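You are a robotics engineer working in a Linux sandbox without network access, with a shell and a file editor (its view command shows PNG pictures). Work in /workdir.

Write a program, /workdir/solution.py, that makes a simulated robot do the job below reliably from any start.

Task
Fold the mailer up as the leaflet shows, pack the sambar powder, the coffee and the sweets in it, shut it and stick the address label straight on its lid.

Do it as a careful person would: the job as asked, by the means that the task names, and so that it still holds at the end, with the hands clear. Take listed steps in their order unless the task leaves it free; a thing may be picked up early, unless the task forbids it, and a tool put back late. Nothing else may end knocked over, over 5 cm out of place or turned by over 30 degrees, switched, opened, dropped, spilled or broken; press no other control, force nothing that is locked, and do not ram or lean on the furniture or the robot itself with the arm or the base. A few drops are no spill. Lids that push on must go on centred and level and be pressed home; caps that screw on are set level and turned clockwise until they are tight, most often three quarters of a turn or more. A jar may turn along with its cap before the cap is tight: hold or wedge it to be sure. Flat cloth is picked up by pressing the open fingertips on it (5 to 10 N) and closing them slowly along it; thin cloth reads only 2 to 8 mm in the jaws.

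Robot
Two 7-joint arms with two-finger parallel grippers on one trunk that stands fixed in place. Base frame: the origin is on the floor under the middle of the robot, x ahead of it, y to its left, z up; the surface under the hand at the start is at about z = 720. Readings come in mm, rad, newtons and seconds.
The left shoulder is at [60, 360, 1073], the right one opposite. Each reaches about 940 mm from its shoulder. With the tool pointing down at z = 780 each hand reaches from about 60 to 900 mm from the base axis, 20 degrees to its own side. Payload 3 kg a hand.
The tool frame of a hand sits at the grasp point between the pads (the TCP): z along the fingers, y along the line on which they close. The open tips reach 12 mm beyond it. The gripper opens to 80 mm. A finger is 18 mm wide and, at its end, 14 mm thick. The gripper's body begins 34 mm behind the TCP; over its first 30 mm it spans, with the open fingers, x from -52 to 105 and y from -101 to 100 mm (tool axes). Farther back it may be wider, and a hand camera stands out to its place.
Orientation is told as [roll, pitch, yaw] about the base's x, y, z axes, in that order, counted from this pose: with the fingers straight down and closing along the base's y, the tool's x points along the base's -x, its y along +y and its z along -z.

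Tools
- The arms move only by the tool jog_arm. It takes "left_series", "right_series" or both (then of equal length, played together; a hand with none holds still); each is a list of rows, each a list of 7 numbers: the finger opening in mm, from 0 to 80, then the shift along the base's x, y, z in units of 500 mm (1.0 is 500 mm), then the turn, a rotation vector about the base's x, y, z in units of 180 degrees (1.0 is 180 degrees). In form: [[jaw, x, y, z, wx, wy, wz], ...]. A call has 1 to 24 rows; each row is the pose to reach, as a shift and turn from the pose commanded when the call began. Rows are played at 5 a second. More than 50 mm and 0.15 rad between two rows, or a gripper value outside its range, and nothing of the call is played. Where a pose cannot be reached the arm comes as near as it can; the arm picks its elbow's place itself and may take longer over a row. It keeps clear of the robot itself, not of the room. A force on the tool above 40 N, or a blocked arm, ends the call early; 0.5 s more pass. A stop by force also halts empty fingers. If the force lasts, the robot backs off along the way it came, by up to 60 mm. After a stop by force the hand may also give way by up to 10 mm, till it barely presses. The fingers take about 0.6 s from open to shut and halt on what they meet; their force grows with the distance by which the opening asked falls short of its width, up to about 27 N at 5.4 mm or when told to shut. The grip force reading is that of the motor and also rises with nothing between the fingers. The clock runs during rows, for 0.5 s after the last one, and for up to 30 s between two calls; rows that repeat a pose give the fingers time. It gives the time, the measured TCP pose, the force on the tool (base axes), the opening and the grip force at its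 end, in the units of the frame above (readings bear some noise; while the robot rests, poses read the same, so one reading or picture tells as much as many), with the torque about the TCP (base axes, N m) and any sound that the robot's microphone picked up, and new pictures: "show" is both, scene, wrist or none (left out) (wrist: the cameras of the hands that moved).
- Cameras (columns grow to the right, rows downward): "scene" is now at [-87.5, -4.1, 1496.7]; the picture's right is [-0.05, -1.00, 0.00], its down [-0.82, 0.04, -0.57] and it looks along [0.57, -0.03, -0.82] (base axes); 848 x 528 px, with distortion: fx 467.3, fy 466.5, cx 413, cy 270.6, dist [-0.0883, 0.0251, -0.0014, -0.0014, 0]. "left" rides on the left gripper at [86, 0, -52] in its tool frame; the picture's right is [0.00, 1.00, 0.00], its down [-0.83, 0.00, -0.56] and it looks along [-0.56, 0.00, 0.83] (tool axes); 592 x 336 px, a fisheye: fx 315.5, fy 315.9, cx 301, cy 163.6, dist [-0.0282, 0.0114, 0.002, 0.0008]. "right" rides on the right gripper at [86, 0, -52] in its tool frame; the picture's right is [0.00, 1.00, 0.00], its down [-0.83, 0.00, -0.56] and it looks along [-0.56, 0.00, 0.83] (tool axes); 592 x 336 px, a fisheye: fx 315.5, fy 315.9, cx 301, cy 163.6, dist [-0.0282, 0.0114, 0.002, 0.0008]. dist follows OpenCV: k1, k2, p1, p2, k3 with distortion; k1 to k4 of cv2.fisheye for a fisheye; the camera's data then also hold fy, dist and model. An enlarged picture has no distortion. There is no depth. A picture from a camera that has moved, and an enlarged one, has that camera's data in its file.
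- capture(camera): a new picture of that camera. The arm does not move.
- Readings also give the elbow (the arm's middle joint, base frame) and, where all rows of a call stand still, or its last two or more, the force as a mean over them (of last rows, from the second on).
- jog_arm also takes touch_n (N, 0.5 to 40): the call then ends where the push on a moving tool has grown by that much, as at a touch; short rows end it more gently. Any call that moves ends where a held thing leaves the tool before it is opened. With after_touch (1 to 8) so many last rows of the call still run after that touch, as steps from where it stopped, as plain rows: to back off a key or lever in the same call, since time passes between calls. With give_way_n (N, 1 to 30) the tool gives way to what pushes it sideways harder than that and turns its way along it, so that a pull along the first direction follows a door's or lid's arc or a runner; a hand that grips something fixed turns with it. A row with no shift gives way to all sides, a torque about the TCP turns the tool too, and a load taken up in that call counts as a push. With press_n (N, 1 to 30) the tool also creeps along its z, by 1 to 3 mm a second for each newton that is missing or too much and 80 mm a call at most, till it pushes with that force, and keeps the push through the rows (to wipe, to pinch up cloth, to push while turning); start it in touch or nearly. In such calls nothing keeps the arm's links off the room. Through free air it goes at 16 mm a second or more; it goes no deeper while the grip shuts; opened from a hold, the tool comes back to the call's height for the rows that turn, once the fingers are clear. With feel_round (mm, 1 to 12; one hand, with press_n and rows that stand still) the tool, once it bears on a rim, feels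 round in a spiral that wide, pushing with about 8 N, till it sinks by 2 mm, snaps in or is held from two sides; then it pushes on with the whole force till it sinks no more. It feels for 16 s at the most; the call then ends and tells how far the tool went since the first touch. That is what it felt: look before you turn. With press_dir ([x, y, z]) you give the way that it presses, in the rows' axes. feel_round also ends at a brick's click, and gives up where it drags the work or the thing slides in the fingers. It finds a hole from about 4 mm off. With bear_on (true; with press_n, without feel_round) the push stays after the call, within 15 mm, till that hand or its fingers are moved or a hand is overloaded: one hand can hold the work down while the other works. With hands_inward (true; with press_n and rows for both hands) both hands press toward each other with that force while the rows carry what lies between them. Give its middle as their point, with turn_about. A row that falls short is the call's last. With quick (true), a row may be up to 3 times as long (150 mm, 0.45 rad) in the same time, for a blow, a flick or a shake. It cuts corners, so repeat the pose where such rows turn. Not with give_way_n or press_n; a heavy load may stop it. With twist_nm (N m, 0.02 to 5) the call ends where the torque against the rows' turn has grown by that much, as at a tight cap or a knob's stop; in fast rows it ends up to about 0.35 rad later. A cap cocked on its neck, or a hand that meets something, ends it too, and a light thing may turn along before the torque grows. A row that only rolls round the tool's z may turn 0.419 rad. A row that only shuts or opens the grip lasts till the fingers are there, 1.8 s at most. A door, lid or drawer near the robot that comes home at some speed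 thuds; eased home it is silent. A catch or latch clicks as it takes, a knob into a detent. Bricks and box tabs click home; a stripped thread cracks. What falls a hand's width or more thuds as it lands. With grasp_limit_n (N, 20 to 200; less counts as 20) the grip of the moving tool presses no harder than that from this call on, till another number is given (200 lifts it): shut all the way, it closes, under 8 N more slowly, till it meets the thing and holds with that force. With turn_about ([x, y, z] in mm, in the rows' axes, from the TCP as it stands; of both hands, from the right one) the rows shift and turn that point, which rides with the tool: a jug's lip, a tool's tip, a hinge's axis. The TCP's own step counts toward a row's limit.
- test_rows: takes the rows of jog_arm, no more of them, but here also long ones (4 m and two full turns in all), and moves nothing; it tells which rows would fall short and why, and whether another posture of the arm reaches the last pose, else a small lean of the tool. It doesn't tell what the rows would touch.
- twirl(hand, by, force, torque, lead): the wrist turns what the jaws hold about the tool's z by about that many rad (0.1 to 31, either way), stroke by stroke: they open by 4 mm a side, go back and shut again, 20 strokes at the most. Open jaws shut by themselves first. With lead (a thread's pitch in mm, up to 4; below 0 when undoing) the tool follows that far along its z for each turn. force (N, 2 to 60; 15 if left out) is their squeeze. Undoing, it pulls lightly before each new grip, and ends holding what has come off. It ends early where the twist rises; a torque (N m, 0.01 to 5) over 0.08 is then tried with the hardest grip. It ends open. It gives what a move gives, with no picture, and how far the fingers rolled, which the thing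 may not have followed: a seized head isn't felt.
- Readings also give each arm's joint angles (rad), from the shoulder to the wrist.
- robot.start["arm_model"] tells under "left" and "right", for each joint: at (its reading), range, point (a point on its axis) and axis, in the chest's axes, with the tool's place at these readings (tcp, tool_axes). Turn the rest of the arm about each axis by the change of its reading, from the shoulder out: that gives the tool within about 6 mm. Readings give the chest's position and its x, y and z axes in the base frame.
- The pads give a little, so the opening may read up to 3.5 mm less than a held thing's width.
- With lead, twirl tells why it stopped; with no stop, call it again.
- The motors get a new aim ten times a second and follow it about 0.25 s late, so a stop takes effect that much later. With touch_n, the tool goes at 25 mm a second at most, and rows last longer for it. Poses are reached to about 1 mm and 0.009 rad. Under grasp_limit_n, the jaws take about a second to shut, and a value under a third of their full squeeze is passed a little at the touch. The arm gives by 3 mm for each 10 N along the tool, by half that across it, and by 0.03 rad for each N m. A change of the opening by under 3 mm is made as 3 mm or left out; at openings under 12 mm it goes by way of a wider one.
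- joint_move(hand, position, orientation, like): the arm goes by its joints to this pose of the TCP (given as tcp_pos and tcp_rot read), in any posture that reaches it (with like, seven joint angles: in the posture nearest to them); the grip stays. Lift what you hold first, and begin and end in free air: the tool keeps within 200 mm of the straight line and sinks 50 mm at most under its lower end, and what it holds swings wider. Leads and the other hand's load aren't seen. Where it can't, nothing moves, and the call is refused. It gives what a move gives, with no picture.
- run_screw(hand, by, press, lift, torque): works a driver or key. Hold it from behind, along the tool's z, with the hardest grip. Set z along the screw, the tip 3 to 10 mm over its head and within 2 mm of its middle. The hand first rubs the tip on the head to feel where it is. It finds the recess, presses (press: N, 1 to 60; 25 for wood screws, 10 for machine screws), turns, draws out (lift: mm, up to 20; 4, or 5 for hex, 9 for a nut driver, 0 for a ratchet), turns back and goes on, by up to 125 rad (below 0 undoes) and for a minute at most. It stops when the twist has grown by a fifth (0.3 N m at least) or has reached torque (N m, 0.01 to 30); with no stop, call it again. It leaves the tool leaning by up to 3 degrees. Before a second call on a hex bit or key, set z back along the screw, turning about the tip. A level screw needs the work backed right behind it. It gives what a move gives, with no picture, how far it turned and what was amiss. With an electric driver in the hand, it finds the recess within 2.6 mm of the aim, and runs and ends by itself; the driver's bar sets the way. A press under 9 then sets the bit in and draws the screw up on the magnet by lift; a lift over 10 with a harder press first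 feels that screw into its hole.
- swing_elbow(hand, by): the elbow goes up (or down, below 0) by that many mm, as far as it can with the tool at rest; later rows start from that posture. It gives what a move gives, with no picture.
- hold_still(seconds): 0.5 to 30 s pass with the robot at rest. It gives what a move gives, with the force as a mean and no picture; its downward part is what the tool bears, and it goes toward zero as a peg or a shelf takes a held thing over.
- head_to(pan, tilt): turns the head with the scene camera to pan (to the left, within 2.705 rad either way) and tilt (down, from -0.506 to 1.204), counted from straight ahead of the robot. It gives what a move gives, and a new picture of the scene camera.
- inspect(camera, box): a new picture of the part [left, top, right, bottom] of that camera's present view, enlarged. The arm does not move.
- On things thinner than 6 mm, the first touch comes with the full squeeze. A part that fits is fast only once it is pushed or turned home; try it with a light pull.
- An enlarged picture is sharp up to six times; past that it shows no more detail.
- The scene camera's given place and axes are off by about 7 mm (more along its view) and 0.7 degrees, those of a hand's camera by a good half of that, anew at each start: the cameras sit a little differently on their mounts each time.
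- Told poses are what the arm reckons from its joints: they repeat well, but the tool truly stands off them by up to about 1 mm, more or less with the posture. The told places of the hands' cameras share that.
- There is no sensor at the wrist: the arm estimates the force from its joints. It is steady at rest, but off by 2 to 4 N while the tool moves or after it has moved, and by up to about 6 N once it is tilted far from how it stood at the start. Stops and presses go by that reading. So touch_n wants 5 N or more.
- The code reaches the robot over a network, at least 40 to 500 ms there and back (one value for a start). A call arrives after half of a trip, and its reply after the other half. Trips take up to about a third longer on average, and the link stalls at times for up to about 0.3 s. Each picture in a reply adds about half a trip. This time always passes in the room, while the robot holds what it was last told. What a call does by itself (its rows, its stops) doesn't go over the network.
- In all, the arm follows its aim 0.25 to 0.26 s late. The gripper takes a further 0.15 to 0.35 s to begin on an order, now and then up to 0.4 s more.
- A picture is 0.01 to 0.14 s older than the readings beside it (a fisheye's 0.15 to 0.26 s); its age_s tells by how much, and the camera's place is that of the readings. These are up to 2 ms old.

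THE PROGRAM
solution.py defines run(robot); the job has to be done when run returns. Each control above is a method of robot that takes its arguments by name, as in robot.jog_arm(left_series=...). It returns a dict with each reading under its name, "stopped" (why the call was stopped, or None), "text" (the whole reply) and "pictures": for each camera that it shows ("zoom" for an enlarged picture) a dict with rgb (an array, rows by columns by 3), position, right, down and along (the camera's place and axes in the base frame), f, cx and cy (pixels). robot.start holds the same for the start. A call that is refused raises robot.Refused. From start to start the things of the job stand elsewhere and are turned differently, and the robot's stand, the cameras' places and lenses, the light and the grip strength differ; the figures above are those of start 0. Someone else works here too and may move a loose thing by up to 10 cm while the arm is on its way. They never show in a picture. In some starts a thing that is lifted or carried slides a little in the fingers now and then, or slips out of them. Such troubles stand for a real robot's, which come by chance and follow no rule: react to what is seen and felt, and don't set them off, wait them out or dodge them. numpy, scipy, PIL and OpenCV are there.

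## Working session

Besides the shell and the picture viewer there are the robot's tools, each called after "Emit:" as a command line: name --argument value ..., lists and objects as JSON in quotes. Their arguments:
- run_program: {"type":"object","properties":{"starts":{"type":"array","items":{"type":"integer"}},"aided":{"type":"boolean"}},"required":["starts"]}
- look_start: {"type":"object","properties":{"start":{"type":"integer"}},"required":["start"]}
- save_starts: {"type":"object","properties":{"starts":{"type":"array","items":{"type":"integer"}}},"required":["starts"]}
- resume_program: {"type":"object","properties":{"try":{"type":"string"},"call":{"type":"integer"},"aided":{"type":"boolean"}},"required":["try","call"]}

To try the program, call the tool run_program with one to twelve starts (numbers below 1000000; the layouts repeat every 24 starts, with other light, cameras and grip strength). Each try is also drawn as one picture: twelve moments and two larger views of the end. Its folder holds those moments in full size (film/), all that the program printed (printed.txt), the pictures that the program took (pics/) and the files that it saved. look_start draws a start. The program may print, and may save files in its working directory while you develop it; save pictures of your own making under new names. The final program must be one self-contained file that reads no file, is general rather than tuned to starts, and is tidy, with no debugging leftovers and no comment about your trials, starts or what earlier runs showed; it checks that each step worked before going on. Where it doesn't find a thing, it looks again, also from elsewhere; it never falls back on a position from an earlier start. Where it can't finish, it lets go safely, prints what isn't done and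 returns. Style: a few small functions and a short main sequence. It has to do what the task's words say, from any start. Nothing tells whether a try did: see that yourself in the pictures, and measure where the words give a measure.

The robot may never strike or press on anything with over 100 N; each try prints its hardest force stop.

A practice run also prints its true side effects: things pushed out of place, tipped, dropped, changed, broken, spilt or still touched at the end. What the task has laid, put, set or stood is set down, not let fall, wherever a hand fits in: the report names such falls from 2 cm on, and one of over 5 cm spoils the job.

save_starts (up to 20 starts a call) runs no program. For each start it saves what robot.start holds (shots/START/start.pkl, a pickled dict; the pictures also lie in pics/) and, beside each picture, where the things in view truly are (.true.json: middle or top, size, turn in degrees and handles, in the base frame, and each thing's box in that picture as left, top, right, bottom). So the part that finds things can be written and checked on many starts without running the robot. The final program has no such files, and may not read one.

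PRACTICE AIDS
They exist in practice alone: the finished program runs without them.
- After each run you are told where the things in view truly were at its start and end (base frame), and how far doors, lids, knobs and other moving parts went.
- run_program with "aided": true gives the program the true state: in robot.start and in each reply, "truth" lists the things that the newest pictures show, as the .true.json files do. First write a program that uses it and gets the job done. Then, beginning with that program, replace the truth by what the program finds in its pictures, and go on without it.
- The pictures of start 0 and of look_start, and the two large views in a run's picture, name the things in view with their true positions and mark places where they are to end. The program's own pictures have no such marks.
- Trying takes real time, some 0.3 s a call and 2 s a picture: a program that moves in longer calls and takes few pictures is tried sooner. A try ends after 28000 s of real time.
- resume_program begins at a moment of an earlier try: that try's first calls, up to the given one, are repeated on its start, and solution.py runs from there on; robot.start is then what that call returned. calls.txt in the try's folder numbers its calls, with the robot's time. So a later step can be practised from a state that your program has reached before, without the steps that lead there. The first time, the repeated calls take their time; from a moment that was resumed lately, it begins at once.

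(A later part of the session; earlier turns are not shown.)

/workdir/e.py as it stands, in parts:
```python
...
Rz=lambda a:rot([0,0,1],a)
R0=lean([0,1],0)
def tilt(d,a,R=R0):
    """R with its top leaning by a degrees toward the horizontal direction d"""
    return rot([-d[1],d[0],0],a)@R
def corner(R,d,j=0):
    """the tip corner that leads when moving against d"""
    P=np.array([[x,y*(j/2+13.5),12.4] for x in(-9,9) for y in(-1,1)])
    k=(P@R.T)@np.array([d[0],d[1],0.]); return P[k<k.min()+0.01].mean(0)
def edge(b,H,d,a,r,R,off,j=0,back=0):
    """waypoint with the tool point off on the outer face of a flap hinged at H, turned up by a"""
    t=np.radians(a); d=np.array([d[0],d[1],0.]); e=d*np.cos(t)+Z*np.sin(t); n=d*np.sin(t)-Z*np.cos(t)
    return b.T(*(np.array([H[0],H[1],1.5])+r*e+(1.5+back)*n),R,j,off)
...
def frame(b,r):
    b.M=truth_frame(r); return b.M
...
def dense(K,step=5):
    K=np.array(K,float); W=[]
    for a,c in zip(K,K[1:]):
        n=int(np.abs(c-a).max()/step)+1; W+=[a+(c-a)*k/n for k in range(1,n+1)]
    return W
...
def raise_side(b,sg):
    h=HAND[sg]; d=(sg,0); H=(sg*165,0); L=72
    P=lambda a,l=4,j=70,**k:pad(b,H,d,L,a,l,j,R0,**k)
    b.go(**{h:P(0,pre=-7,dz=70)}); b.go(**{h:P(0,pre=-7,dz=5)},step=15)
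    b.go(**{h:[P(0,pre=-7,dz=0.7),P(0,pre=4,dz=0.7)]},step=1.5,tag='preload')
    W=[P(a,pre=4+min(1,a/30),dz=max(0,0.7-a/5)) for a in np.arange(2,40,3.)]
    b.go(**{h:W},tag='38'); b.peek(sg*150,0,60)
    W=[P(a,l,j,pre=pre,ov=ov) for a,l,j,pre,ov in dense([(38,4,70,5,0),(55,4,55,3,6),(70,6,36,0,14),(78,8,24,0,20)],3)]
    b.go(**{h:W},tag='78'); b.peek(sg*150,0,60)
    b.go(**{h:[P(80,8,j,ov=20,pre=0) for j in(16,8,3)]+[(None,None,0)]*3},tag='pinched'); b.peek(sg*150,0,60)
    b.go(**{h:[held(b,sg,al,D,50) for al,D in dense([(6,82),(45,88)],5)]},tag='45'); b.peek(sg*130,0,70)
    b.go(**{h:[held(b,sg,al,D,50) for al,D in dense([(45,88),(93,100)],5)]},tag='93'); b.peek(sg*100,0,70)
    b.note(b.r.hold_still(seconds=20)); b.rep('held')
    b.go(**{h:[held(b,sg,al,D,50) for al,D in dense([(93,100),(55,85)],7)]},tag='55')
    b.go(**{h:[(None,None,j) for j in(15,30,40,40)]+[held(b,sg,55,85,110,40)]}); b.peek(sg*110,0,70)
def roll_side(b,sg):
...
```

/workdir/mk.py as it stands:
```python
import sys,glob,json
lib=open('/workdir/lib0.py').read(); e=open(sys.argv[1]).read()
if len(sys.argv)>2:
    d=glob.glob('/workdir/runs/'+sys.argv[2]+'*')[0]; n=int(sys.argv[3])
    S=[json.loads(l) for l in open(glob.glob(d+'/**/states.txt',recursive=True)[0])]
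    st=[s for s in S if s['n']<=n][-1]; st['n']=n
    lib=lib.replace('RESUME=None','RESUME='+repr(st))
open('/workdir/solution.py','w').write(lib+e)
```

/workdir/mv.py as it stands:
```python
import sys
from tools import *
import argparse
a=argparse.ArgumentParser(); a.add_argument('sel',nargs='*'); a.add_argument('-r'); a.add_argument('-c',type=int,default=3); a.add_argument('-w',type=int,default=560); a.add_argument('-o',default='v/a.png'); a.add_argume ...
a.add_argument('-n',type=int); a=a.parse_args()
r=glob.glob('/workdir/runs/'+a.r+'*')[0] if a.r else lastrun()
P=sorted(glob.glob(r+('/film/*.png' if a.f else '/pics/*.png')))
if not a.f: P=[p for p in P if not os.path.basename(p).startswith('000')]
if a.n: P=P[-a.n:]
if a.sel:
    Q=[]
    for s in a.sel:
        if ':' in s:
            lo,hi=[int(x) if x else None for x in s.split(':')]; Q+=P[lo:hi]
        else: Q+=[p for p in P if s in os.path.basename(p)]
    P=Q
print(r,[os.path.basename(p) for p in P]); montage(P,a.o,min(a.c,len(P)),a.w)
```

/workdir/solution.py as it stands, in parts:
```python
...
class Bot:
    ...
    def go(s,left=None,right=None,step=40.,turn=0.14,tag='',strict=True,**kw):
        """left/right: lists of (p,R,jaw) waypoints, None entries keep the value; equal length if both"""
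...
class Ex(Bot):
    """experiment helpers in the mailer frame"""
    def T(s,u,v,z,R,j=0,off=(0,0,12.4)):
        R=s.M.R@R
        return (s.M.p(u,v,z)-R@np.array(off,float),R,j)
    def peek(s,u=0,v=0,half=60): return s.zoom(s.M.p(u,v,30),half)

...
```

View /workdir/v/a.png

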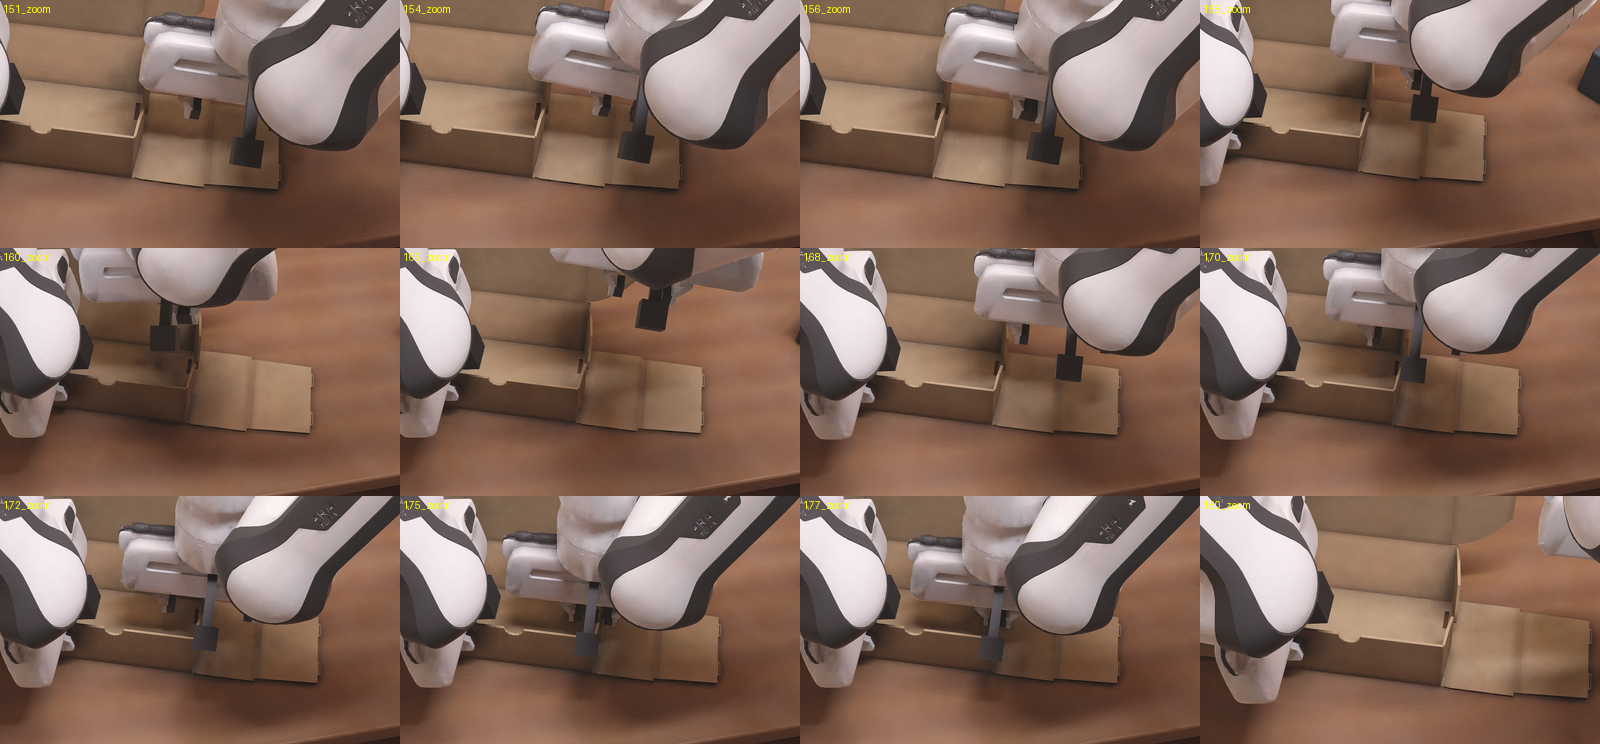

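```bash
cd /workdir; python3 - <<'E'
s=open('x3.py').read()
a=s.index("    b.go(**{h:P(0,pre=-7,dz=70)})"); c=s.index("    b.go(**{h:W},tag='78')")
s=s[:a]+'''    R=Rz(-sg*65)@R0; E=corner(R,d); Hh=np.array([sg*165.,-4]); dd=np.array(d,float)
    b.go(**{h:edge(b,Hh,d,0,L+10,R,E,back=-70)}); b.go(**{h:edge(b,Hh,d,0,L+10,R,E,back=-3)},step=15)
    b.go(**{h:[edge(b,Hh,d,0,L+10,R,E,back=0.3),edge(b,Hh-dd,d,0,L-3.5,R,E,back=0.3)]},step=1.5,tag='preload')
    b.go(**{h:[edge(b,Hh-dd*(1+min(1,a/35)),d,a,L-3.5,R,E) for a in np.arange(3,73,3.)]},tag='lifted'); b.peek(sg*120,0,80)
    b.go(**{h:[edge(b,Hh,d,72,L+k,R,E) for k in(-4,0,4,10)]+[P(30,8,70,pre=-14,dz=45),P(30,8,70,pre=-14,ov=14)]},step=20); b.peek(sg*150,0,60)
    W=[P(a,l,j,pre=pre,ov=ov) for a,l,j,pre,ov in dense([(30,8,70,-14,14),(30,8,70,1,14),(40,8,70,2,14),(55,8,55,1,15),(70,8,36,0,18),(78,8,24,0,20)],4)]
'''+s[c:]
open('x3.py','w').write(s)
E
cat > e20.py <<'E'
def main(robot):
    b=Ex(robot); T=b.T; b.watch=['BW','lid','tuck']
    raise_side(b,1)
    roll_side(b,1)
    b.go(right=T(260,-20,150,R0)); b.peek(40,0,60)
E
cat x0.py x1.py x2.py x3.py e20.py > e.py; python3 mk.py e.py 036 113; tail -3 runs/036_start5/states.txt | cut -c1-50; grep -c . runs/036_start5/states.txt; grep RESUME= solution.py | cut -c1-700
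```

```text
{"left": [[445.8141236147729, 76.898491477824, 766
{"left": [[445.8141236147729, 76.898491477824, 766
{"left": [[445.8141236147729, 76.898491477824, 766
34
RESUME={'left': [[445.8141236147729, 76.898491477824, 766.9774802459845], [[0.16773125949652032, 0.984807753012208, -0.04494345552754777], [0.9512512425641977, -0.17364817766693008, -0.25488700224417876], [-0.25881904510252074, -5.778163455198355e-17, -0.9659258262890682]], 0.0], 'right': [[350.3, -256.5, 902.3], [[-0.9444084208126534, 0.3287733568633288, -0.0009025048302099356], [0.3287685123357826, 0.9444040871786918, 0.0034907616215241123], [0.0019999986666669333, 0.002999989500013025, -0.9999935000130418]], 0.0], 'n': 113, 'M': [490.0, 10.0, -100.0], 'q': {'left': [0.045, 0.503, 0.503, 2.491, 0.073, 0.124, -1.335], 'right': [-0.23, -0.49, 0.726, 2.978, 0.574, 0.623, 0.286]}, 'elbow': {'l
```

```bash
cd /workdir; sed -i 's/^    raise_side(b,1)/    frame(b,b.peek(0,0,100)); raise_side(b,1)/' e20.py; cat x0.py x1.py x2.py x3.py e20.py > e.py; python3 mk.py e.py 036 113
```

```text
(no output)
```

Emit:
resume_program --try "036_start5" --call 113 --aided true

```text
start 5: the program ran to its end; ended at 266 s after 6 calls; force stops 1, the hardest at 40 N; side effects: parcel front is still touched; picture: runs/037_start5/film.png
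truly, at the start (base frame, mm): mailer middle [489.0, -22.0, 721.0], turned -83.0 degrees; sambar powder middle [494.0, 397.0, 738.0], turned -135.0 degrees; mailer inside top [493.0, -22.0, 723.0], turned -83.0 degrees; coffee middle [558.0, 342.0, 738.0], turned -131.0 degrees; sweets middle [623.0, 287.0, 738.0], turned -127.0 degrees; address label middle [505.0, -467.0, 795.0], turned -46.0 degrees; mailer left inner wall middle [464.0, 179.0, 721.0], turned to 0.0 degrees (shut 90.0, open 0.0); mailer left wall top middle [468.0, 142.0, 721.0], turned to 0.0 degrees (shut 90.0, open 0.0); parcel goods board middle [558.0, 342.0, 724.0], turned -131.0 degrees; mailer left outer wall middle [473.0, 105.0, 721.0], turned to -0.0 degrees (shut 90.0, open 0.0); mailer left front ear middle [389.0, 80.0, 721.0], turned to -0.0 degrees (shut 90.0, open 0.0); mailer left back ear middle [561.0, 102.0, 721.0], turned to 0.0 degrees (shut 90.0, open 0.0); mailer right lid wing middle [677.0, -107.0, 721.0], turned to 0.0 degrees (shut 90.0, open 0.0); mailer right back ear middle [590.0, -124.0, 721.0], turned to 0.0 degrees (shut 90.0, open 0.0); mailer right inner wall middle [515.0, -224.0, 721.0], turned to 0.0 degrees (shut 90.0, open 0.0); mailer right wall top middle [510.0, -187.0, 721.0], turned to 0.0 degrees (shut 90.0, open 0.0)
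truly, at the end (base frame, mm): mailer middle [487.0, 11.0, 722.0], turned -100.0 degrees; sambar powder middle [494.0, 397.0, 738.0], turned -135.0 degrees; mailer inside top [491.0, 11.0, 723.0], turned -100.0 degrees; coffee middle [558.0, 342.0, 738.0], turned -131.0 degrees; sweets middle [623.0, 287.0, 738.0], turned -127.0 degrees; address label middle [505.0, -467.0, 795.0], turned -46.0 degrees; mailer front wall middle [434.0, 21.0, 756.0], turned to 90.0 degrees (shut 90.0, open 0.0); mailer right inner wall middle [451.0, -189.0, 722.0], turned to -0.0 degrees (shut 90.0, open 0.0); mailer left front ear middle [454.0, 133.0, 755.0], turned to -1.1 degrees (shut 90.0, open 0.0); mailer right wall top middle [458.0, -152.0, 722.0], turned to 0.0 degrees (shut 90.0, open 0.0); mailer left outer wall middle [510.0, 137.0, 722.0], turned to 0.2 degrees (shut 90.0, open 0.0); mailer right outer wall middle [464.0, -115.0, 722.0], turned to 0.0 degrees (shut 90.0, open 0.0); mailer left wall top middle [517.0, 174.0, 722.0], turned to -0.2 degrees (shut 90.0, open 0.0); mailer back wall middle [552.0, -1.0, 754.0], turned to 69.6 degrees (shut 90.0, open 0.0); mailer left back ear middle [572.0, 112.0, 753.0], turned to 0.3 degrees (shut 90.0, open 0.0); mailer right front ear middle [441.0, -74.0, 755.0], turned to 84.7 degrees (shut 90.0, open 0.0)
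truly, parts that move: mailer left inner wall turns from 90 (shut) to 0 (open) degrees: 0 at the start, 0 to 0.2 on the way, 0.2 at the end; mailer left wall top turns from 90 (shut) to 0 (open) degrees: 0 at the start, -0.2 to 0 on the way, -0.2 at the end; mailer left outer wall turns from 90 (shut) to 0 (open) degrees: -0 at the start, -0 to 0.2 on the way, 0.2 at the end; mailer left front ear turns from 90 (shut) to 0 (open) degrees: -0 at the start, -1.1 to -0 on the way, -1.1 at the end; mailer left back ear turns from 90 (shut) to 0 (open) degrees: 0 at the start, 0 to 0.3 on the way, 0.3 at the end; mailer right lid wing turns from 90 (shut) to 0 (open) degrees: 0 at the start, 0 to 0 on the way, 0 at the end; mailer right back ear turns from 90 (shut) to 0 (open) degrees: 0 at the start, 0 to 0 on the way, 0 at the end; mailer right inner wall turns from 90 (shut) to 0 (open) degrees: 0 at the start, 0 to 0 on the way, -0 at the end
aborted
```

```bash
cd /workdir; ./lg; python3 mv.py -n 12 -w 400 -c 4
```

```text
   [114] truth: BW=70, FW=90, LFE=-1, RFE=85, lid=16, mailer [487.0, 11.0, 722.0] yaw -100.0 tilt 0
   [115] truth: BW=70, FW=90, LFE=-1, RFE=85, lid=16, mailer [487.0, 11.0, 722.0] yaw -100.0 tilt 0
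[118] preload: t=265.7 |l p(-57 -52 50) e(1.1 -0.4 3.5) F(1.3 0.9 -0.9) g2.7 |r p(258 -13 13) e(0.0 0.0 0.0) F(2.7 -1.0 4.5) g0.0 STOP row 7 (right hand): passed its limit at 40 N (the readings are from after the stop)
   [119] truth: BW=70, FW=90, LFE=-1, RFE=85, mailer [487.0, 11.0, 722.0] yaw -100.0 tilt 0
/workdir/runs/037_start5 ['146_zoom.png', '147_scene.png', '148_zoom.png', '152_scene.png']
```

View /workdir/v/a.png

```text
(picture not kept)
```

```bash
cd /workdir; cat > e21.py <<'E'
def main(robot):
    b=Ex(robot); T=b.T; b.watch=['RIW']
    frame(b,b.peek(0,0,100))
    h='right'; d=(1,0); L=71; H=np.array([166.,0])
    for yaw,zf,pre in[(65,-0.8,4.5),(65,0.5,4.5),(65,1.2,4.5),(90,-0.8,4.5),(90,0.5,4.5),(90,1.2,4.5),(0,0,4.5),(0,1.0,4.5),(65,-0.8,2.5),(90,-0.8,2.5),(90,-0.8,8)]:
        if yaw: R=Rz(-yaw)@R0; E=corner(R,d); j=0; z0=0
        else: R=tilt(d,3,R0); j=80; E=np.array([0,np.sign(R0[0,1])*40,12.4]); z0=0.7
        P=lambda a,r,z:edge(b,H,d,a,r,R,E,j,back=-z)
        b.go(right=P(0,L+8,40)); b.go(right=P(0,L+8,5),step=15)
        b.go(right=[P(0,L+7,z0+1.2),P(0,L-pre,z0+1.2),P(0,L-pre,zf),P(0,L-pre,zf)],step=1.5,tag=f'--- {yaw} {zf} {pre}')
        b.go(right=[P(a,L-pre,zf) for a in(1,2,4,7,10,13,16,19)],tag='up')
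        r=b.peek(120,0,90)
        b.go(right=[P(a,L-pre,max(zf,0)+1) for a in(15,10,5)]+[P(5,L+k,1) for k in(-2,2,8)]+[P(0,L+8,40)])
        try: frame(b,r)
        except Exception: pass
E
cat x0.py x1.py x2.py x3.py e21.py > e.py; python3 mk.py e.py 036 113
```

```text
(no output)
```

Emit:
resume_program --try "036_start5" --call 113 --aided true

```text
start 5: the program ran to its end; ended at 378 s after 68 calls; force stops 0; side effects: parcel front is still touched; picture: runs/038_start5/film.png
truly, at the start (base frame, mm): mailer middle [489.0, -22.0, 721.0], turned -83.0 degrees; sambar powder middle [494.0, 397.0, 738.0], turned -135.0 degrees; mailer inside top [493.0, -22.0, 723.0], turned -83.0 degrees; coffee middle [558.0, 342.0, 738.0], turned -131.0 degrees; sweets middle [623.0, 287.0, 738.0], turned -127.0 degrees; address label middle [505.0, -467.0, 795.0], turned -46.0 degrees; mailer left inner wall middle [464.0, 179.0, 721.0], turned to 0.0 degrees (shut 90.0, open 0.0); mailer left wall top middle [468.0, 142.0, 721.0], turned to 0.0 degrees (shut 90.0, open 0.0); parcel goods board middle [558.0, 342.0, 724.0], turned -131.0 degrees; mailer left outer wall middle [473.0, 105.0, 721.0], turned to -0.0 degrees (shut 90.0, open 0.0); mailer left front ear middle [389.0, 80.0, 721.0], turned to -0.0 degrees (shut 90.0, open 0.0); mailer left back ear middle [561.0, 102.0, 721.0], turned to 0.0 degrees (shut 90.0, open 0.0); mailer right lid wing middle [677.0, -107.0, 721.0], turned to 0.0 degrees (shut 90.0, open 0.0); mailer right back ear middle [590.0, -124.0, 721.0], turned to 0.0 degrees (shut 90.0, open 0.0); mailer right inner wall middle [515.0, -224.0, 721.0], turned to 0.0 degrees (shut 90.0, open 0.0); mailer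 right wall top middle [510.0, -187.0, 721.0], turned to 0.0 degrees (shut 90.0, open 0.0)
truly, at the end (base frame, mm): mailer middle [488.0, 13.0, 722.0], turned -100.0 degrees; sambar powder middle [494.0, 397.0, 738.0], turned -135.0 degrees; mailer inside top [492.0, 12.0, 723.0], turned -100.0 degrees; coffee middle [558.0, 342.0, 738.0], turned -131.0 degrees; sweets middle [623.0, 287.0, 738.0], turned -127.0 degrees; address label middle [505.0, -467.0, 795.0], turned -46.0 degrees; mailer front wall middle [435.0, 23.0, 756.0], turned to 90.2 degrees (shut 90.0, open 0.0); mailer left front ear middle [454.0, 135.0, 755.0], turned to -1.1 degrees (shut 90.0, open 0.0); mailer right inner wall middle [452.0, -187.0, 724.0], turned to 1.0 degrees (shut 90.0, open 0.0); mailer right wall top middle [459.0, -150.0, 722.0], turned to 0.9 degrees (shut 90.0, open 0.0); mailer left outer wall middle [510.0, 139.0, 722.0], turned to 0.2 degrees (shut 90.0, open 0.0); mailer back wall middle [553.0, 2.0, 754.0], turned to 69.8 degrees (shut 90.0, open 0.0); mailer left wall top middle [517.0, 176.0, 722.0], turned to -0.2 degrees (shut 90.0, open 0.0); mailer left back ear middle [572.0, 114.0, 753.0], turned to 0.3 degrees (shut 90.0, open 0.0); mailer right outer wall middle [465.0, -113.0, 722.0], turned to 0.5 degrees (shut 90.0, open 0.0); mailer right front ear middle [442.0, -72.0, 754.0], turned to 84.7 degrees (shut 90.0, open 0.0)
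truly, parts that move: mailer left inner wall turns from 90 (shut) to 0 (open) degrees: 0 at the start, 0 to 0.2 on the way, 0.2 at the end; mailer left wall top turns from 90 (shut) to 0 (open) degrees: 0 at the start, -0.2 to 0 on the way, -0.2 at the end; mailer left outer wall turns from 90 (shut) to 0 (open) degrees: -0 at the start, -0 to 0.2 on the way, 0.2 at the end; mailer left front ear turns from 90 (shut) to 0 (open) degrees: -0 at the start, -1.1 to -0 on the way, -1.1 at the end; mailer left back ear turns from 90 (shut) to 0 (open) degrees: 0 at the start, 0 to 0.3 on the way, 0.3 at the end; mailer right lid wing turns from 90 (shut) to 0 (open) degrees: 0 at the start, 0 to 0 on the way, 0 at the end; mailer right back ear turns from 90 (shut) to 0 (open) degrees: 0 at the start, 0 to 81.7 on the way, 81.6 at the end; mailer right inner wall turns from 90 (shut) to 0 (open) degrees: 0 at the start, 0 to 10.5 on the way, 1 at the end
```

```bash
cd /workdir; ./lg | sed 's/|l p([^|]*e(/|l e(/; s/BW=70, //; s/FW=9[01], //; s/LFE=-1, //; s/RBE=82, //; s/RFE=85, //'
```

```text
   [114] truth: lid=16, mailer [487.0, 11.0, 722.0] yaw -100.0 tilt 0
   [115] truth: lid=16, mailer [487.0, 11.0, 722.0] yaw -100.0 tilt 0
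[118] --- 65 -0.8 4.5: t=266.9 |l e(-0.8 -0.2 3.2) F(0.2 -1.1 8.1) g2.7 |r p(247 -8 13) e(1.0 0.3 1.2) F(4.1 0.2 1.8) g0.0
[119] up: t=269.2 |l e(-1.0 -0.2 3.2) F(-0.7 -0.1 6.4) g2.7 |r p(245 -8 33) e(1.4 0.1 -0.3) F(5.6 1.3 -0.2) g0.0
   [120] truth: RIW=5, ROW=3, RWT=5, mailer [488.0, 13.0, 722.0] yaw -100.0 tilt 0
[124] --- 65 0.5 4.5: t=276.9 |l e(-1.1 0.1 3.2) F(-2.7 -0.1 6.2) g2.7 |r p(248 -9 13) e(2.0 -0.3 0.4) F(5.9 0.8 -0.8) g0.0
[125] up: t=279.2 |l e(-1.4 -0.1 3.1) F(-2.2 -1.1 10.7) g2.7 |r p(245 -9 34) e(2.1 -0.2 -0.1) F(6.2 3.4 -0.8) g0.0
   [126] truth: RIW=7, ROW=4, RWT=7, mailer [488.0, 14.0, 722.0] yaw -100.0 tilt 0
[130] --- 65 1.2 4.5: t=286.9 |l e(-1.5 0.1 2.9) F(-3.7 -0.3 6.8) g2.7 |r p(249 -9 14) e(2.5 -0.3 0.0) F(8.0 0.8 -0.4) g0.0
[131] up: t=289.1 |l e(-1.9 0.2 2.9) F(-3.9 -0.2 6.1) g2.7 |r p(245 -9 36) e(2.1 -0.1 0.2) F(8.1 1.4 0.3) g0.0
   [132] truth: RIW=8, ROW=2, RWT=8, mailer [488.0, 14.0, 721.0] yaw -100.0 tilt 0
[136] --- 90 -0.8 4.5: t=297.7 |l e(-1.7 -0.2 2.7) F(-2.9 -1.7 9.4) g2.7 |r p(245 -0 12) e(3.5 -0.2 0.9) F(9.2 -0.9 2.2) g0.0
[137] up: t=299.9 |l e(-2.1 -0.1 2.7) F(-3.2 -0.8 7.2) g2.7 |r p(241 -0 34) e(2.7 -0.1 0.3) F(7.1 1.3 -0.4) g0.0
   [138] truth: RIW=9, ROW=1, RWT=9, mailer [488.0, 15.0, 721.0] yaw -100.0 tilt 0
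[142] --- 90 0.5 4.5: t=307.6 |l e(-3.0 0.3 2.7) F(-5.0 -1.5 9.6) g2.7 |r p(245 0 12) e(3.1 0.2 -0.4) F(10.7 2.4 1.3) g0.0
[143] up: t=309.9 |l e(-3.0 0.3 2.6) F(-6.0 0.3 5.4) g2.7 |r p(241 0 35) e(2.5 0.1 0.1) F(7.5 2.2 0.5) g0.0
   [144] truth: RIW=10, RWT=10, mailer [488.0, 15.0, 721.0] yaw -100.0 tilt 0
[148] --- 90 1.2 4.5: t=317.6 |l e(-2.3 0.1 2.4) F(-3.8 -0.9 6.7) g2.7 |r p(245 0 14) e(3.5 0.1 -0.1) F(9.5 1.4 -0.3) g0.0
[149] up: t=319.9 |l e(-2.5 0.0 2.4) F(-5.6 0.0 4.1) g2.7 |r p(241 -0 35) e(2.9 -0.1 0.0) F(7.0 1.7 0.1) g0.0
   [150] truth: RIW=10, RWT=10, mailer [488.0, 15.0, 721.0] yaw -100.0 tilt 0
[154] --- 0 0 4.5: t=330.2 |l e(-2.1 -0.1 2.3) F(-3.6 0.2 3.5) g2.7 |r p(197 1 15) e(3.4 0.6 0.3) F(9.8 0.4 5.1) g80.1
[155] up: t=332.4 |l e(-2.4 -0.0 2.3) F(-5.1 0.1 4.3) g2.7 |r p(193 1 37) e(2.5 0.7 0.4) F(8.3 2.6 1.9) g80.1
   [156] truth: RIW=10, RWT=10, mailer [488.0, 15.0, 721.0] yaw -100.0 tilt 0
[160] --- 0 1.0 4.5: t=340.3 |l e(-2.4 -0.2 2.1) F(-2.7 -1.5 8.4) g2.7 |r p(196 1 15) e(3.1 0.6 -0.4) F(8.8 2.1 -1.6) g80.1
[161] up: t=342.6 |l e(-2.7 -0.3 2.0) F(-4.6 -0.9 6.6) g2.7 |r p(192 0 38) e(2.3 0.2 0.4) F(7.6 2.2 0.4) g80.1
   [162] truth: RIW=10, RWT=10, mailer [488.0, 15.0, 721.0] yaw -100.0 tilt 0
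[166] --- 65 -0.8 2.5: t=351.9 |l e(-1.5 -0.4 1.9) F(-1.6 -0.9 5.1) g2.7 |r p(250 -9 13) e(1.7 -0.3 1.0) F(7.1 -1.2 2.8) g0.0
[167] up: t=354.2 |l e(-1.4 -0.5 1.8) F(-1.0 -1.1 4.8) g2.7 |r p(248 -9 34) e(2.1 -0.5 -0.0) F(4.8 0.6 0.5) g0.0
   [168] truth: RIW=5, ROW=5, RWT=5, mailer [488.0, 14.0, 721.0] yaw -100.0 tilt 0
[172] --- 90 -0.8 2.5: t=362.6 |l e(-1.1 -0.2 1.7) F(-0.8 -1.0 6.0) g2.7 |r p(245 -0 12) e(1.6 -0.1 0.9) F(7.0 0.0 0.6) g0.0
[173] up: t=364.9 |l e(-1.3 -0.3 1.7) F(-2.9 0.1 1.6) g2.7 |r p(243 0 34) e(2.0 0.3 0.2) F(6.9 1.5 -0.6) g0.0
   [174] truth: RIW=5, ROW=5, RWT=5, mailer [488.0, 14.0, 722.0] yaw -100.0 tilt 0
[178] --- 90 -0.8 8: t=373.2 |l e(-3.4 -0.3 1.7) F(-5.9 -1.0 2.0) g2.7 |r p(242 0 13) e(4.4 0.1 1.0) F(11.8 0.8 4.0) g0.0
[179] up: t=375.5 |l e(-3.4 -0.4 1.6) F(-4.9 -2.3 4.7) g2.7 |r p(239 0 32) e(3.7 0.4 0.3) F(10.9 3.0 0.7) g0.0
   [180] truth: RIW=10, RWT=9, mailer [488.0, 17.0, 721.0] yaw -100.0 tilt 0
```

```bash
cd /workdir; python3 - <<'E'
s=open('x3.py').read()
a=s.index("    R=Rz(-sg*65)@R0"); c=s.index("    W=[P(a,l,j,pre=pre,ov=ov)")
s=s[:a]+'''    R=tilt(d,3,R0); E=np.array([0,np.sign(R0[0,1])*sg*35,12.4]); Hh=np.array([sg*166.,0]); pre=7
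    Q=lambda a,r,z=0.3:edge(b,Hh,d,a,r,R,E,70,back=-z)
    b.go(**{h:Q(0,79,70)}); b.go(**{h:Q(0,79,6)},step=15)
    b.go(**{h:[Q(0,78,1.7),Q(0,71-pre,1.7),Q(0,71-pre,0),Q(0,71-pre,0)]},step=1.5,tag='preload')
    b.go(**{h:[Q(a,71-np.interp(a,[35,65],[pre,3]),0) for a in[1,2]+list(np.arange(4,68,3.))]},tag='lifted'); b.peek(sg*120,0,80)
    b.go(**{h:[Q(67,71+k) for k in(0,4,10)]+[P(30,8,70,pre=-14,dz=25),P(30,8,70,pre=-14,ov=14)]},step=15); b.peek(sg*150,0,60)
'''+s[c:]
open('x3.py','w').write(s)
E
cat x0.py x1.py x2.py x3.py e20.py > e.py; python3 mk.py e.py 036 113
```

```text
(no output)
```

Emit:
resume_program --try "036_start5" --call 113 --aided true

```text
start 5: the program ran to its end; ended at 339 s after 36 calls; force stops 0; side effects: parcel front is still touched; picture: runs/039_start5/film.png
truly, at the start (base frame, mm): mailer middle [489.0, -22.0, 721.0], turned -83.0 degrees; sambar powder middle [494.0, 397.0, 738.0], turned -135.0 degrees; mailer inside top [493.0, -22.0, 723.0], turned -83.0 degrees; coffee middle [558.0, 342.0, 738.0], turned -131.0 degrees; sweets middle [623.0, 287.0, 738.0], turned -127.0 degrees; address label middle [505.0, -467.0, 795.0], turned -46.0 degrees; mailer left inner wall middle [464.0, 179.0, 721.0], turned to 0.0 degrees (shut 90.0, open 0.0); mailer left wall top middle [468.0, 142.0, 721.0], turned to 0.0 degrees (shut 90.0, open 0.0); parcel goods board middle [558.0, 342.0, 724.0], turned -131.0 degrees; mailer left outer wall middle [473.0, 105.0, 721.0], turned to -0.0 degrees (shut 90.0, open 0.0); mailer left front ear middle [389.0, 80.0, 721.0], turned to -0.0 degrees (shut 90.0, open 0.0); mailer left back ear middle [561.0, 102.0, 721.0], turned to 0.0 degrees (shut 90.0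, open 0.0); mailer right lid wing middle [677.0, -107.0, 721.0], turned to 0.0 degrees (shut 90.0, open 0.0); mailer right back ear middle [590.0, -124.0, 721.0], turned to 0.0 degrees (shut 90.0, open 0.0); mailer right inner wall middle [515.0, -224.0, 721.0], turned to 0.0 degrees (shut 90.0, open 0.0); mailer right wall top middle [510.0, -187.0, 721.0], turned to 0.0 degrees (shut 90.0, open 0.0)
truly, at the end (base frame, mm): mailer middle [488.0, 12.0, 721.0], turned -100.0 degrees; sambar powder middle [494.0, 397.0, 738.0], turned -135.0 degrees; mailer inside top [492.0, 11.0, 723.0], turned -100.0 degrees; coffee middle [558.0, 342.0, 738.0], turned -131.0 degrees; sweets middle [623.0, 287.0, 738.0], turned -127.0 degrees; address label middle [505.0, -467.0, 795.0], turned -46.0 degrees; mailer front wall middle [435.0, 21.0, 756.0], turned to 90.0 degrees (shut 90.0, open 0.0); mailer left front ear middle [454.0, 133.0, 755.0], turned to -1.1 degrees (shut 90.0, open 0.0); mailer left outer wall middle [510.0, 138.0, 722.0], turned to 0.2 degrees (shut 90.0, open 0.0); mailer left wall top middle [517.0, 175.0, 722.0], turned to -0.2 degrees (shut 90.0, open 0.0); mailer back wall middle [553.0, 0.0, 754.0], turned to 69.7 degrees (shut 90.0, open 0.0); mailer left back ear middle [572.0, 112.0, 753.0], turned to 0.3 degrees (shut 90.0, open 0.0); mailer right front ear middle [442.0, -74.0, 755.0], turned to 84.8 degrees (shut 90.0, open 0.0); mailer left lid wing middle [588.0, 103.0, 838.0], turned to 0.0 degrees (shut 90.0, open 0.0); mailer lid middle [569.0, -3.0, 839.0], turned to 15.7 degrees (shut 90.0, open 0.0); mailer left inner wall middle [524.0, 212.0, 722.0], turned to 0.2 degrees (shut 90.0, open 0.0)
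truly, parts that move: mailer left inner wall turns from 90 (shut) to 0 (open) degrees: 0 at the start, 0 to 0.2 on the way, 0.2 at the end; mailer left wall top turns from 90 (shut) to 0 (open) degrees: 0 at the start, -0.2 to 0 on the way, -0.2 at the end; mailer left outer wall turns from 90 (shut) to 0 (open) degrees: -0 at the start, -0 to 0.2 on the way, 0.2 at the end; mailer left front ear turns from 90 (shut) to 0 (open) degrees: -0 at the start, -1.1 to -0 on the way, -1.1 at the end; mailer left back ear turns from 90 (shut) to 0 (open) degrees: 0 at the start, 0 to 0.3 on the way, 0.3 at the end; mailer right lid wing turns from 90 (shut) to 0 (open) degrees: 0 at the start, 0 to 0.2 on the way, 0.2 at the end; mailer right back ear turns from 90 (shut) to 0 (open) degrees: 0 at the start, 0 to 81.7 on the way, 81.6 at the end; mailer right inner wall turns from 90 (shut) to 0 (open) degrees: 0 at the start, 0 to 13.9 on the way, 2.5 at the end
```

```bash
cd /workdir; ./lg | sed 's/|l p([^|]*e(/|l e(/; s/LFE=-1, //'; python3 mv.py -n 12 -w 400 -c 4
```

```text
   [114] truth: BW=70, FW=90, RFE=85, lid=16, mailer [487.0, 11.0, 722.0] yaw -100.0 tilt 0
   [115] truth: BW=70, FW=90, RFE=85, lid=16, mailer [487.0, 11.0, 722.0] yaw -100.0 tilt 0
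[118] preload: t=267.1 |l e(-1.8 -0.0 3.2) F(-3.2 0.3 4.5) g2.7 |r p(198 1 15) e(1.9 0.9 1.1) F(8.3 0.0 4.4) g70.9
[120] lifted: t=273.2 |l e(0.6 -0.2 2.9) F(1.3 -0.2 6.7) g2.7 |r p(160 -0 78) e(0.0 -0.3 -0.1) F(0.2 -0.5 -2.4) g70.0
   [121] truth: FW=90, RBE=82, RFE=85, RIW=2, RWT=-2, mailer [488.0, 12.0, 722.0] yaw -100.0 tilt 0
   [123] truth: BW=70, FW=90, RBE=82, RFE=85, RIW=2, RWT=-2, mailer [488.0, 12.0, 722.0] yaw -100.0 tilt 0
[124] 78: t=281.3 |l e(0.6 -0.1 2.9) F(3.6 0.5 6.8) g2.7 |r p(168 -0 66) e(-0.2 -0.1 0.1) F(0.5 1.0 -1.4) g24.1
   [125] truth: FW=90, RBE=82, RFE=85, RIW=2, RWT=-2, mailer [488.0, 12.0, 722.0] yaw -100.0 tilt 0
[126] pinched: t=284.1 |l e(0.6 -0.1 2.9) F(2.9 -0.4 7.4) g2.7 |r p(176 -0 65) e(-0.2 -0.3 -0.0) F(1.1 1.7 -0.4) g0.0
   [127] truth: FW=90, RBE=82, RFE=85, RIW=2, RWT=-2, mailer [488.0, 12.0, 722.0] yaw -100.0 tilt 0
[128] 45: t=286.7 |l e(0.5 -0.0 2.9) F(3.1 0.4 7.3) g2.7 |r p(147 -1 120) e(-0.2 -0.8 0.6) F(0.7 0.5 0.0) g0.0
   [129] truth: FW=90, RBE=82, RFE=85, RIW=2, RWT=-2, mailer [488.0, 12.0, 722.0] yaw -100.0 tilt 0
[130] 93: t=289.6 |l e(0.5 -0.1 2.9) F(2.4 -1.1 8.9) g2.7 |r p(78 -0 139) e(0.2 -0.1 0.2) F(3.2 -0.9 0.9) g0.0
   [131] truth: BW=70, FW=90, RBE=82, RFE=85, lid=16, mailer [488.0, 12.0, 722.0] yaw -100.0 tilt 0
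[132] held: t=310.5 |l e(0.6 -0.0 2.8) F(2.1 0.5 8.3) g2.7 |r p(78 -0 139) e(0.4 -0.2 0.3) F(3.3 -0.9 0.7) g0.0
[133] 55: t=312.4 |l e(0.6 -0.0 2.8) F(2.6 1.0 7.2) g2.7 |r p(140 -0 126) e(-0.5 -0.0 -0.4) F(0.1 0.7 1.9) g0.0
   [135] truth: BW=70, FW=90, RBE=82, RFE=85, mailer [488.0, 12.0, 722.0] yaw -100.0 tilt 0
[137] 120: t=319.9 |l e(0.6 -0.0 2.8) F(2.5 1.4 6.8) g2.7 |r p(160 -0 112) e(-0.1 -0.1 0.1) F(1.8 0.4 0.0) g79.7
   [138] truth: FW=90, RBE=82, RFE=85, RIW=2, RWT=-2, mailer [488.0, 12.0, 722.0] yaw -100.0 tilt 0
[139] 68: t=322.5 |l e(0.6 -0.0 2.8) F(2.4 1.1 7.5) g2.7 |r p(108 -1 100) e(0.4 -0.7 -0.2) F(2.0 0.1 -0.2) g79.7
   [140] truth: BW=70, FW=90, RBE=82, RFE=85, RWT=-2, mailer [488.0, 12.0, 722.0] yaw -100.0 tilt 0
[141] 52: t=325.0 |l e(0.5 -0.0 2.8) F(0.9 -0.1 7.8) g2.7 |r p(102 -0 65) e(-0.1 -0.2 0.2) F(1.0 1.4 1.3) g79.7
   [142] truth: BW=70, FW=90, RBE=82, RFE=85, RIW=2, RWT=-2, mailer [488.0, 12.0, 722.0] yaw -100.0 tilt 0
[143] narrow: t=329.1 |l e(0.5 -0.0 2.7) F(0.7 0.4 5.3) g2.7 |r p(84 -0 48) e(0.3 -0.2 -0.2) F(2.1 1.1 1.6) g26.7
   [144] truth: BW=70, FW=90, RBE=82, RFE=85, RIW=2, RWT=-2, mailer [488.0, 12.0, 722.0] yaw -100.0 tilt 0
[145] shut: t=333.7 |l e(0.5 -0.0 2.7) F(1.6 0.8 6.4) g2.7 |r p(89 -1 43) e(-0.4 -0.6 -0.2) F(0.8 0.1 0.6) g2.7
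   [146] truth: BW=70, FW=90, RBE=82, RFE=90, RIW=2, RWT=-2, mailer [488.0, 12.0, 722.0] yaw -100.0 tilt 0
[147] off: t=336.7 |l e(0.6 -0.0 2.7) F(2.0 0.4 7.0) g2.7 |r p(89 -1 123) e(-0.0 -0.7 0.2) F(0.4 1.2 -0.3) g39.8
   [149] truth: BW=70, FW=90, RFE=85, lid=16, mailer [488.0, 12.0, 722.0] yaw -100.0 tilt 0
/workdir/runs/039_start5 ['157_zoom.png', '159_zoom.png', '161_zoom.png', '163_zoom.png', '166_zoom.png', '171_zoom.png', '174_zoom.png', '176_zoom.png', '178_zoom.png', '181_zoom.png', '183_zoom.png', '186_zoom.png']
```

View /workdir/v/a.png

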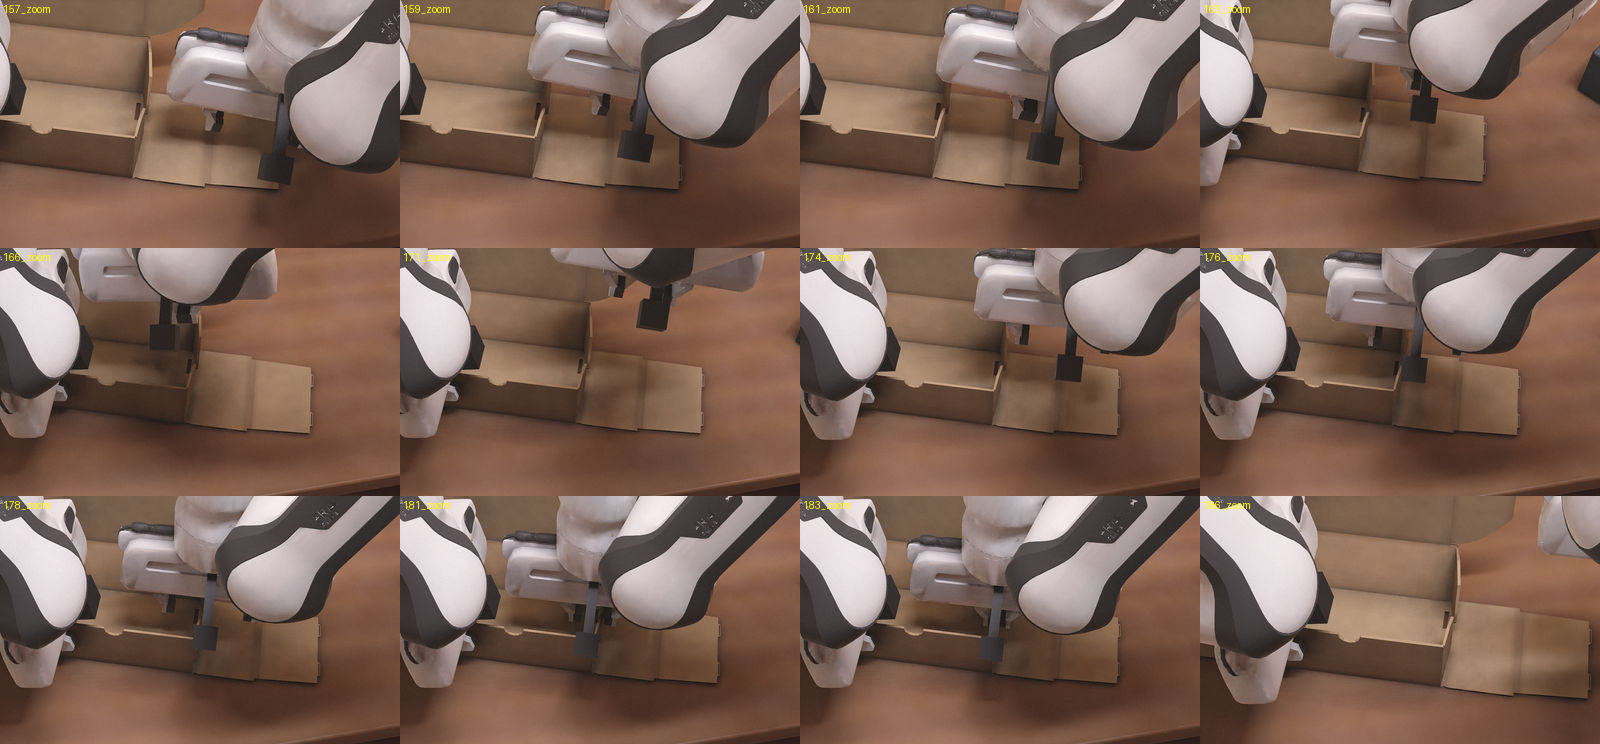

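```bash
cd /workdir; cat > e22.py <<'E'
def main(robot):
    b=Ex(robot); T=b.T; b.watch=['RIW']
    frame(b,b.peek(0,0,100))
    h='right'; d=(1,0); L=71; H=np.array([166.,0])
    for yaw,zf,pre in[(0,0,7),(90,1.0,7),(65,1.0,7)]:
        if yaw: R=Rz(-yaw)@R0; E=corner(R,d); j=0; z0=0
        else: R=tilt(d,3,R0); j=70; E=np.array([0,np.sign(R0[0,1])*35,12.4]); z0=0.5
        P=lambda a,r,z:edge(b,H,d,a,r,R,E,j,back=-z)
        b.go(right=P(0,L+8,40)); b.go(right=P(0,L+8,5),step=15)
        b.go(right=[P(0,L+7,z0+1.2),P(0,L-pre,z0+1.2),P(0,L-pre,zf),P(0,L-pre,zf)],step=1.5,tag=f'--- {yaw} {zf} {pre}')
        for A in((1,2,4,7,10,13,16),(19,22),(25,28),(31,34),(37,40)):
            b.go(right=[P(a,L-pre,zf) for a in A],tag=f'up {a if 0 else A[-1]}')
            r=b.peek(200,0,30)
            T_={t['name']:t.get('now') for t in r['truth']}
            if T_.get('mailer right inner wall',9)<3.5: break
        else: return
        b.go(right=[P(A[-1],L+8,1),P(0,L+8,40)])
E
sed -i 's/{a if 0 else A\[-1\]}/{A[-1]}/' e22.py
cat x0.py x1.py x2.py x3.py e22.py > e.py; python3 mk.py e.py 036 113
```

```text
(no output)
```

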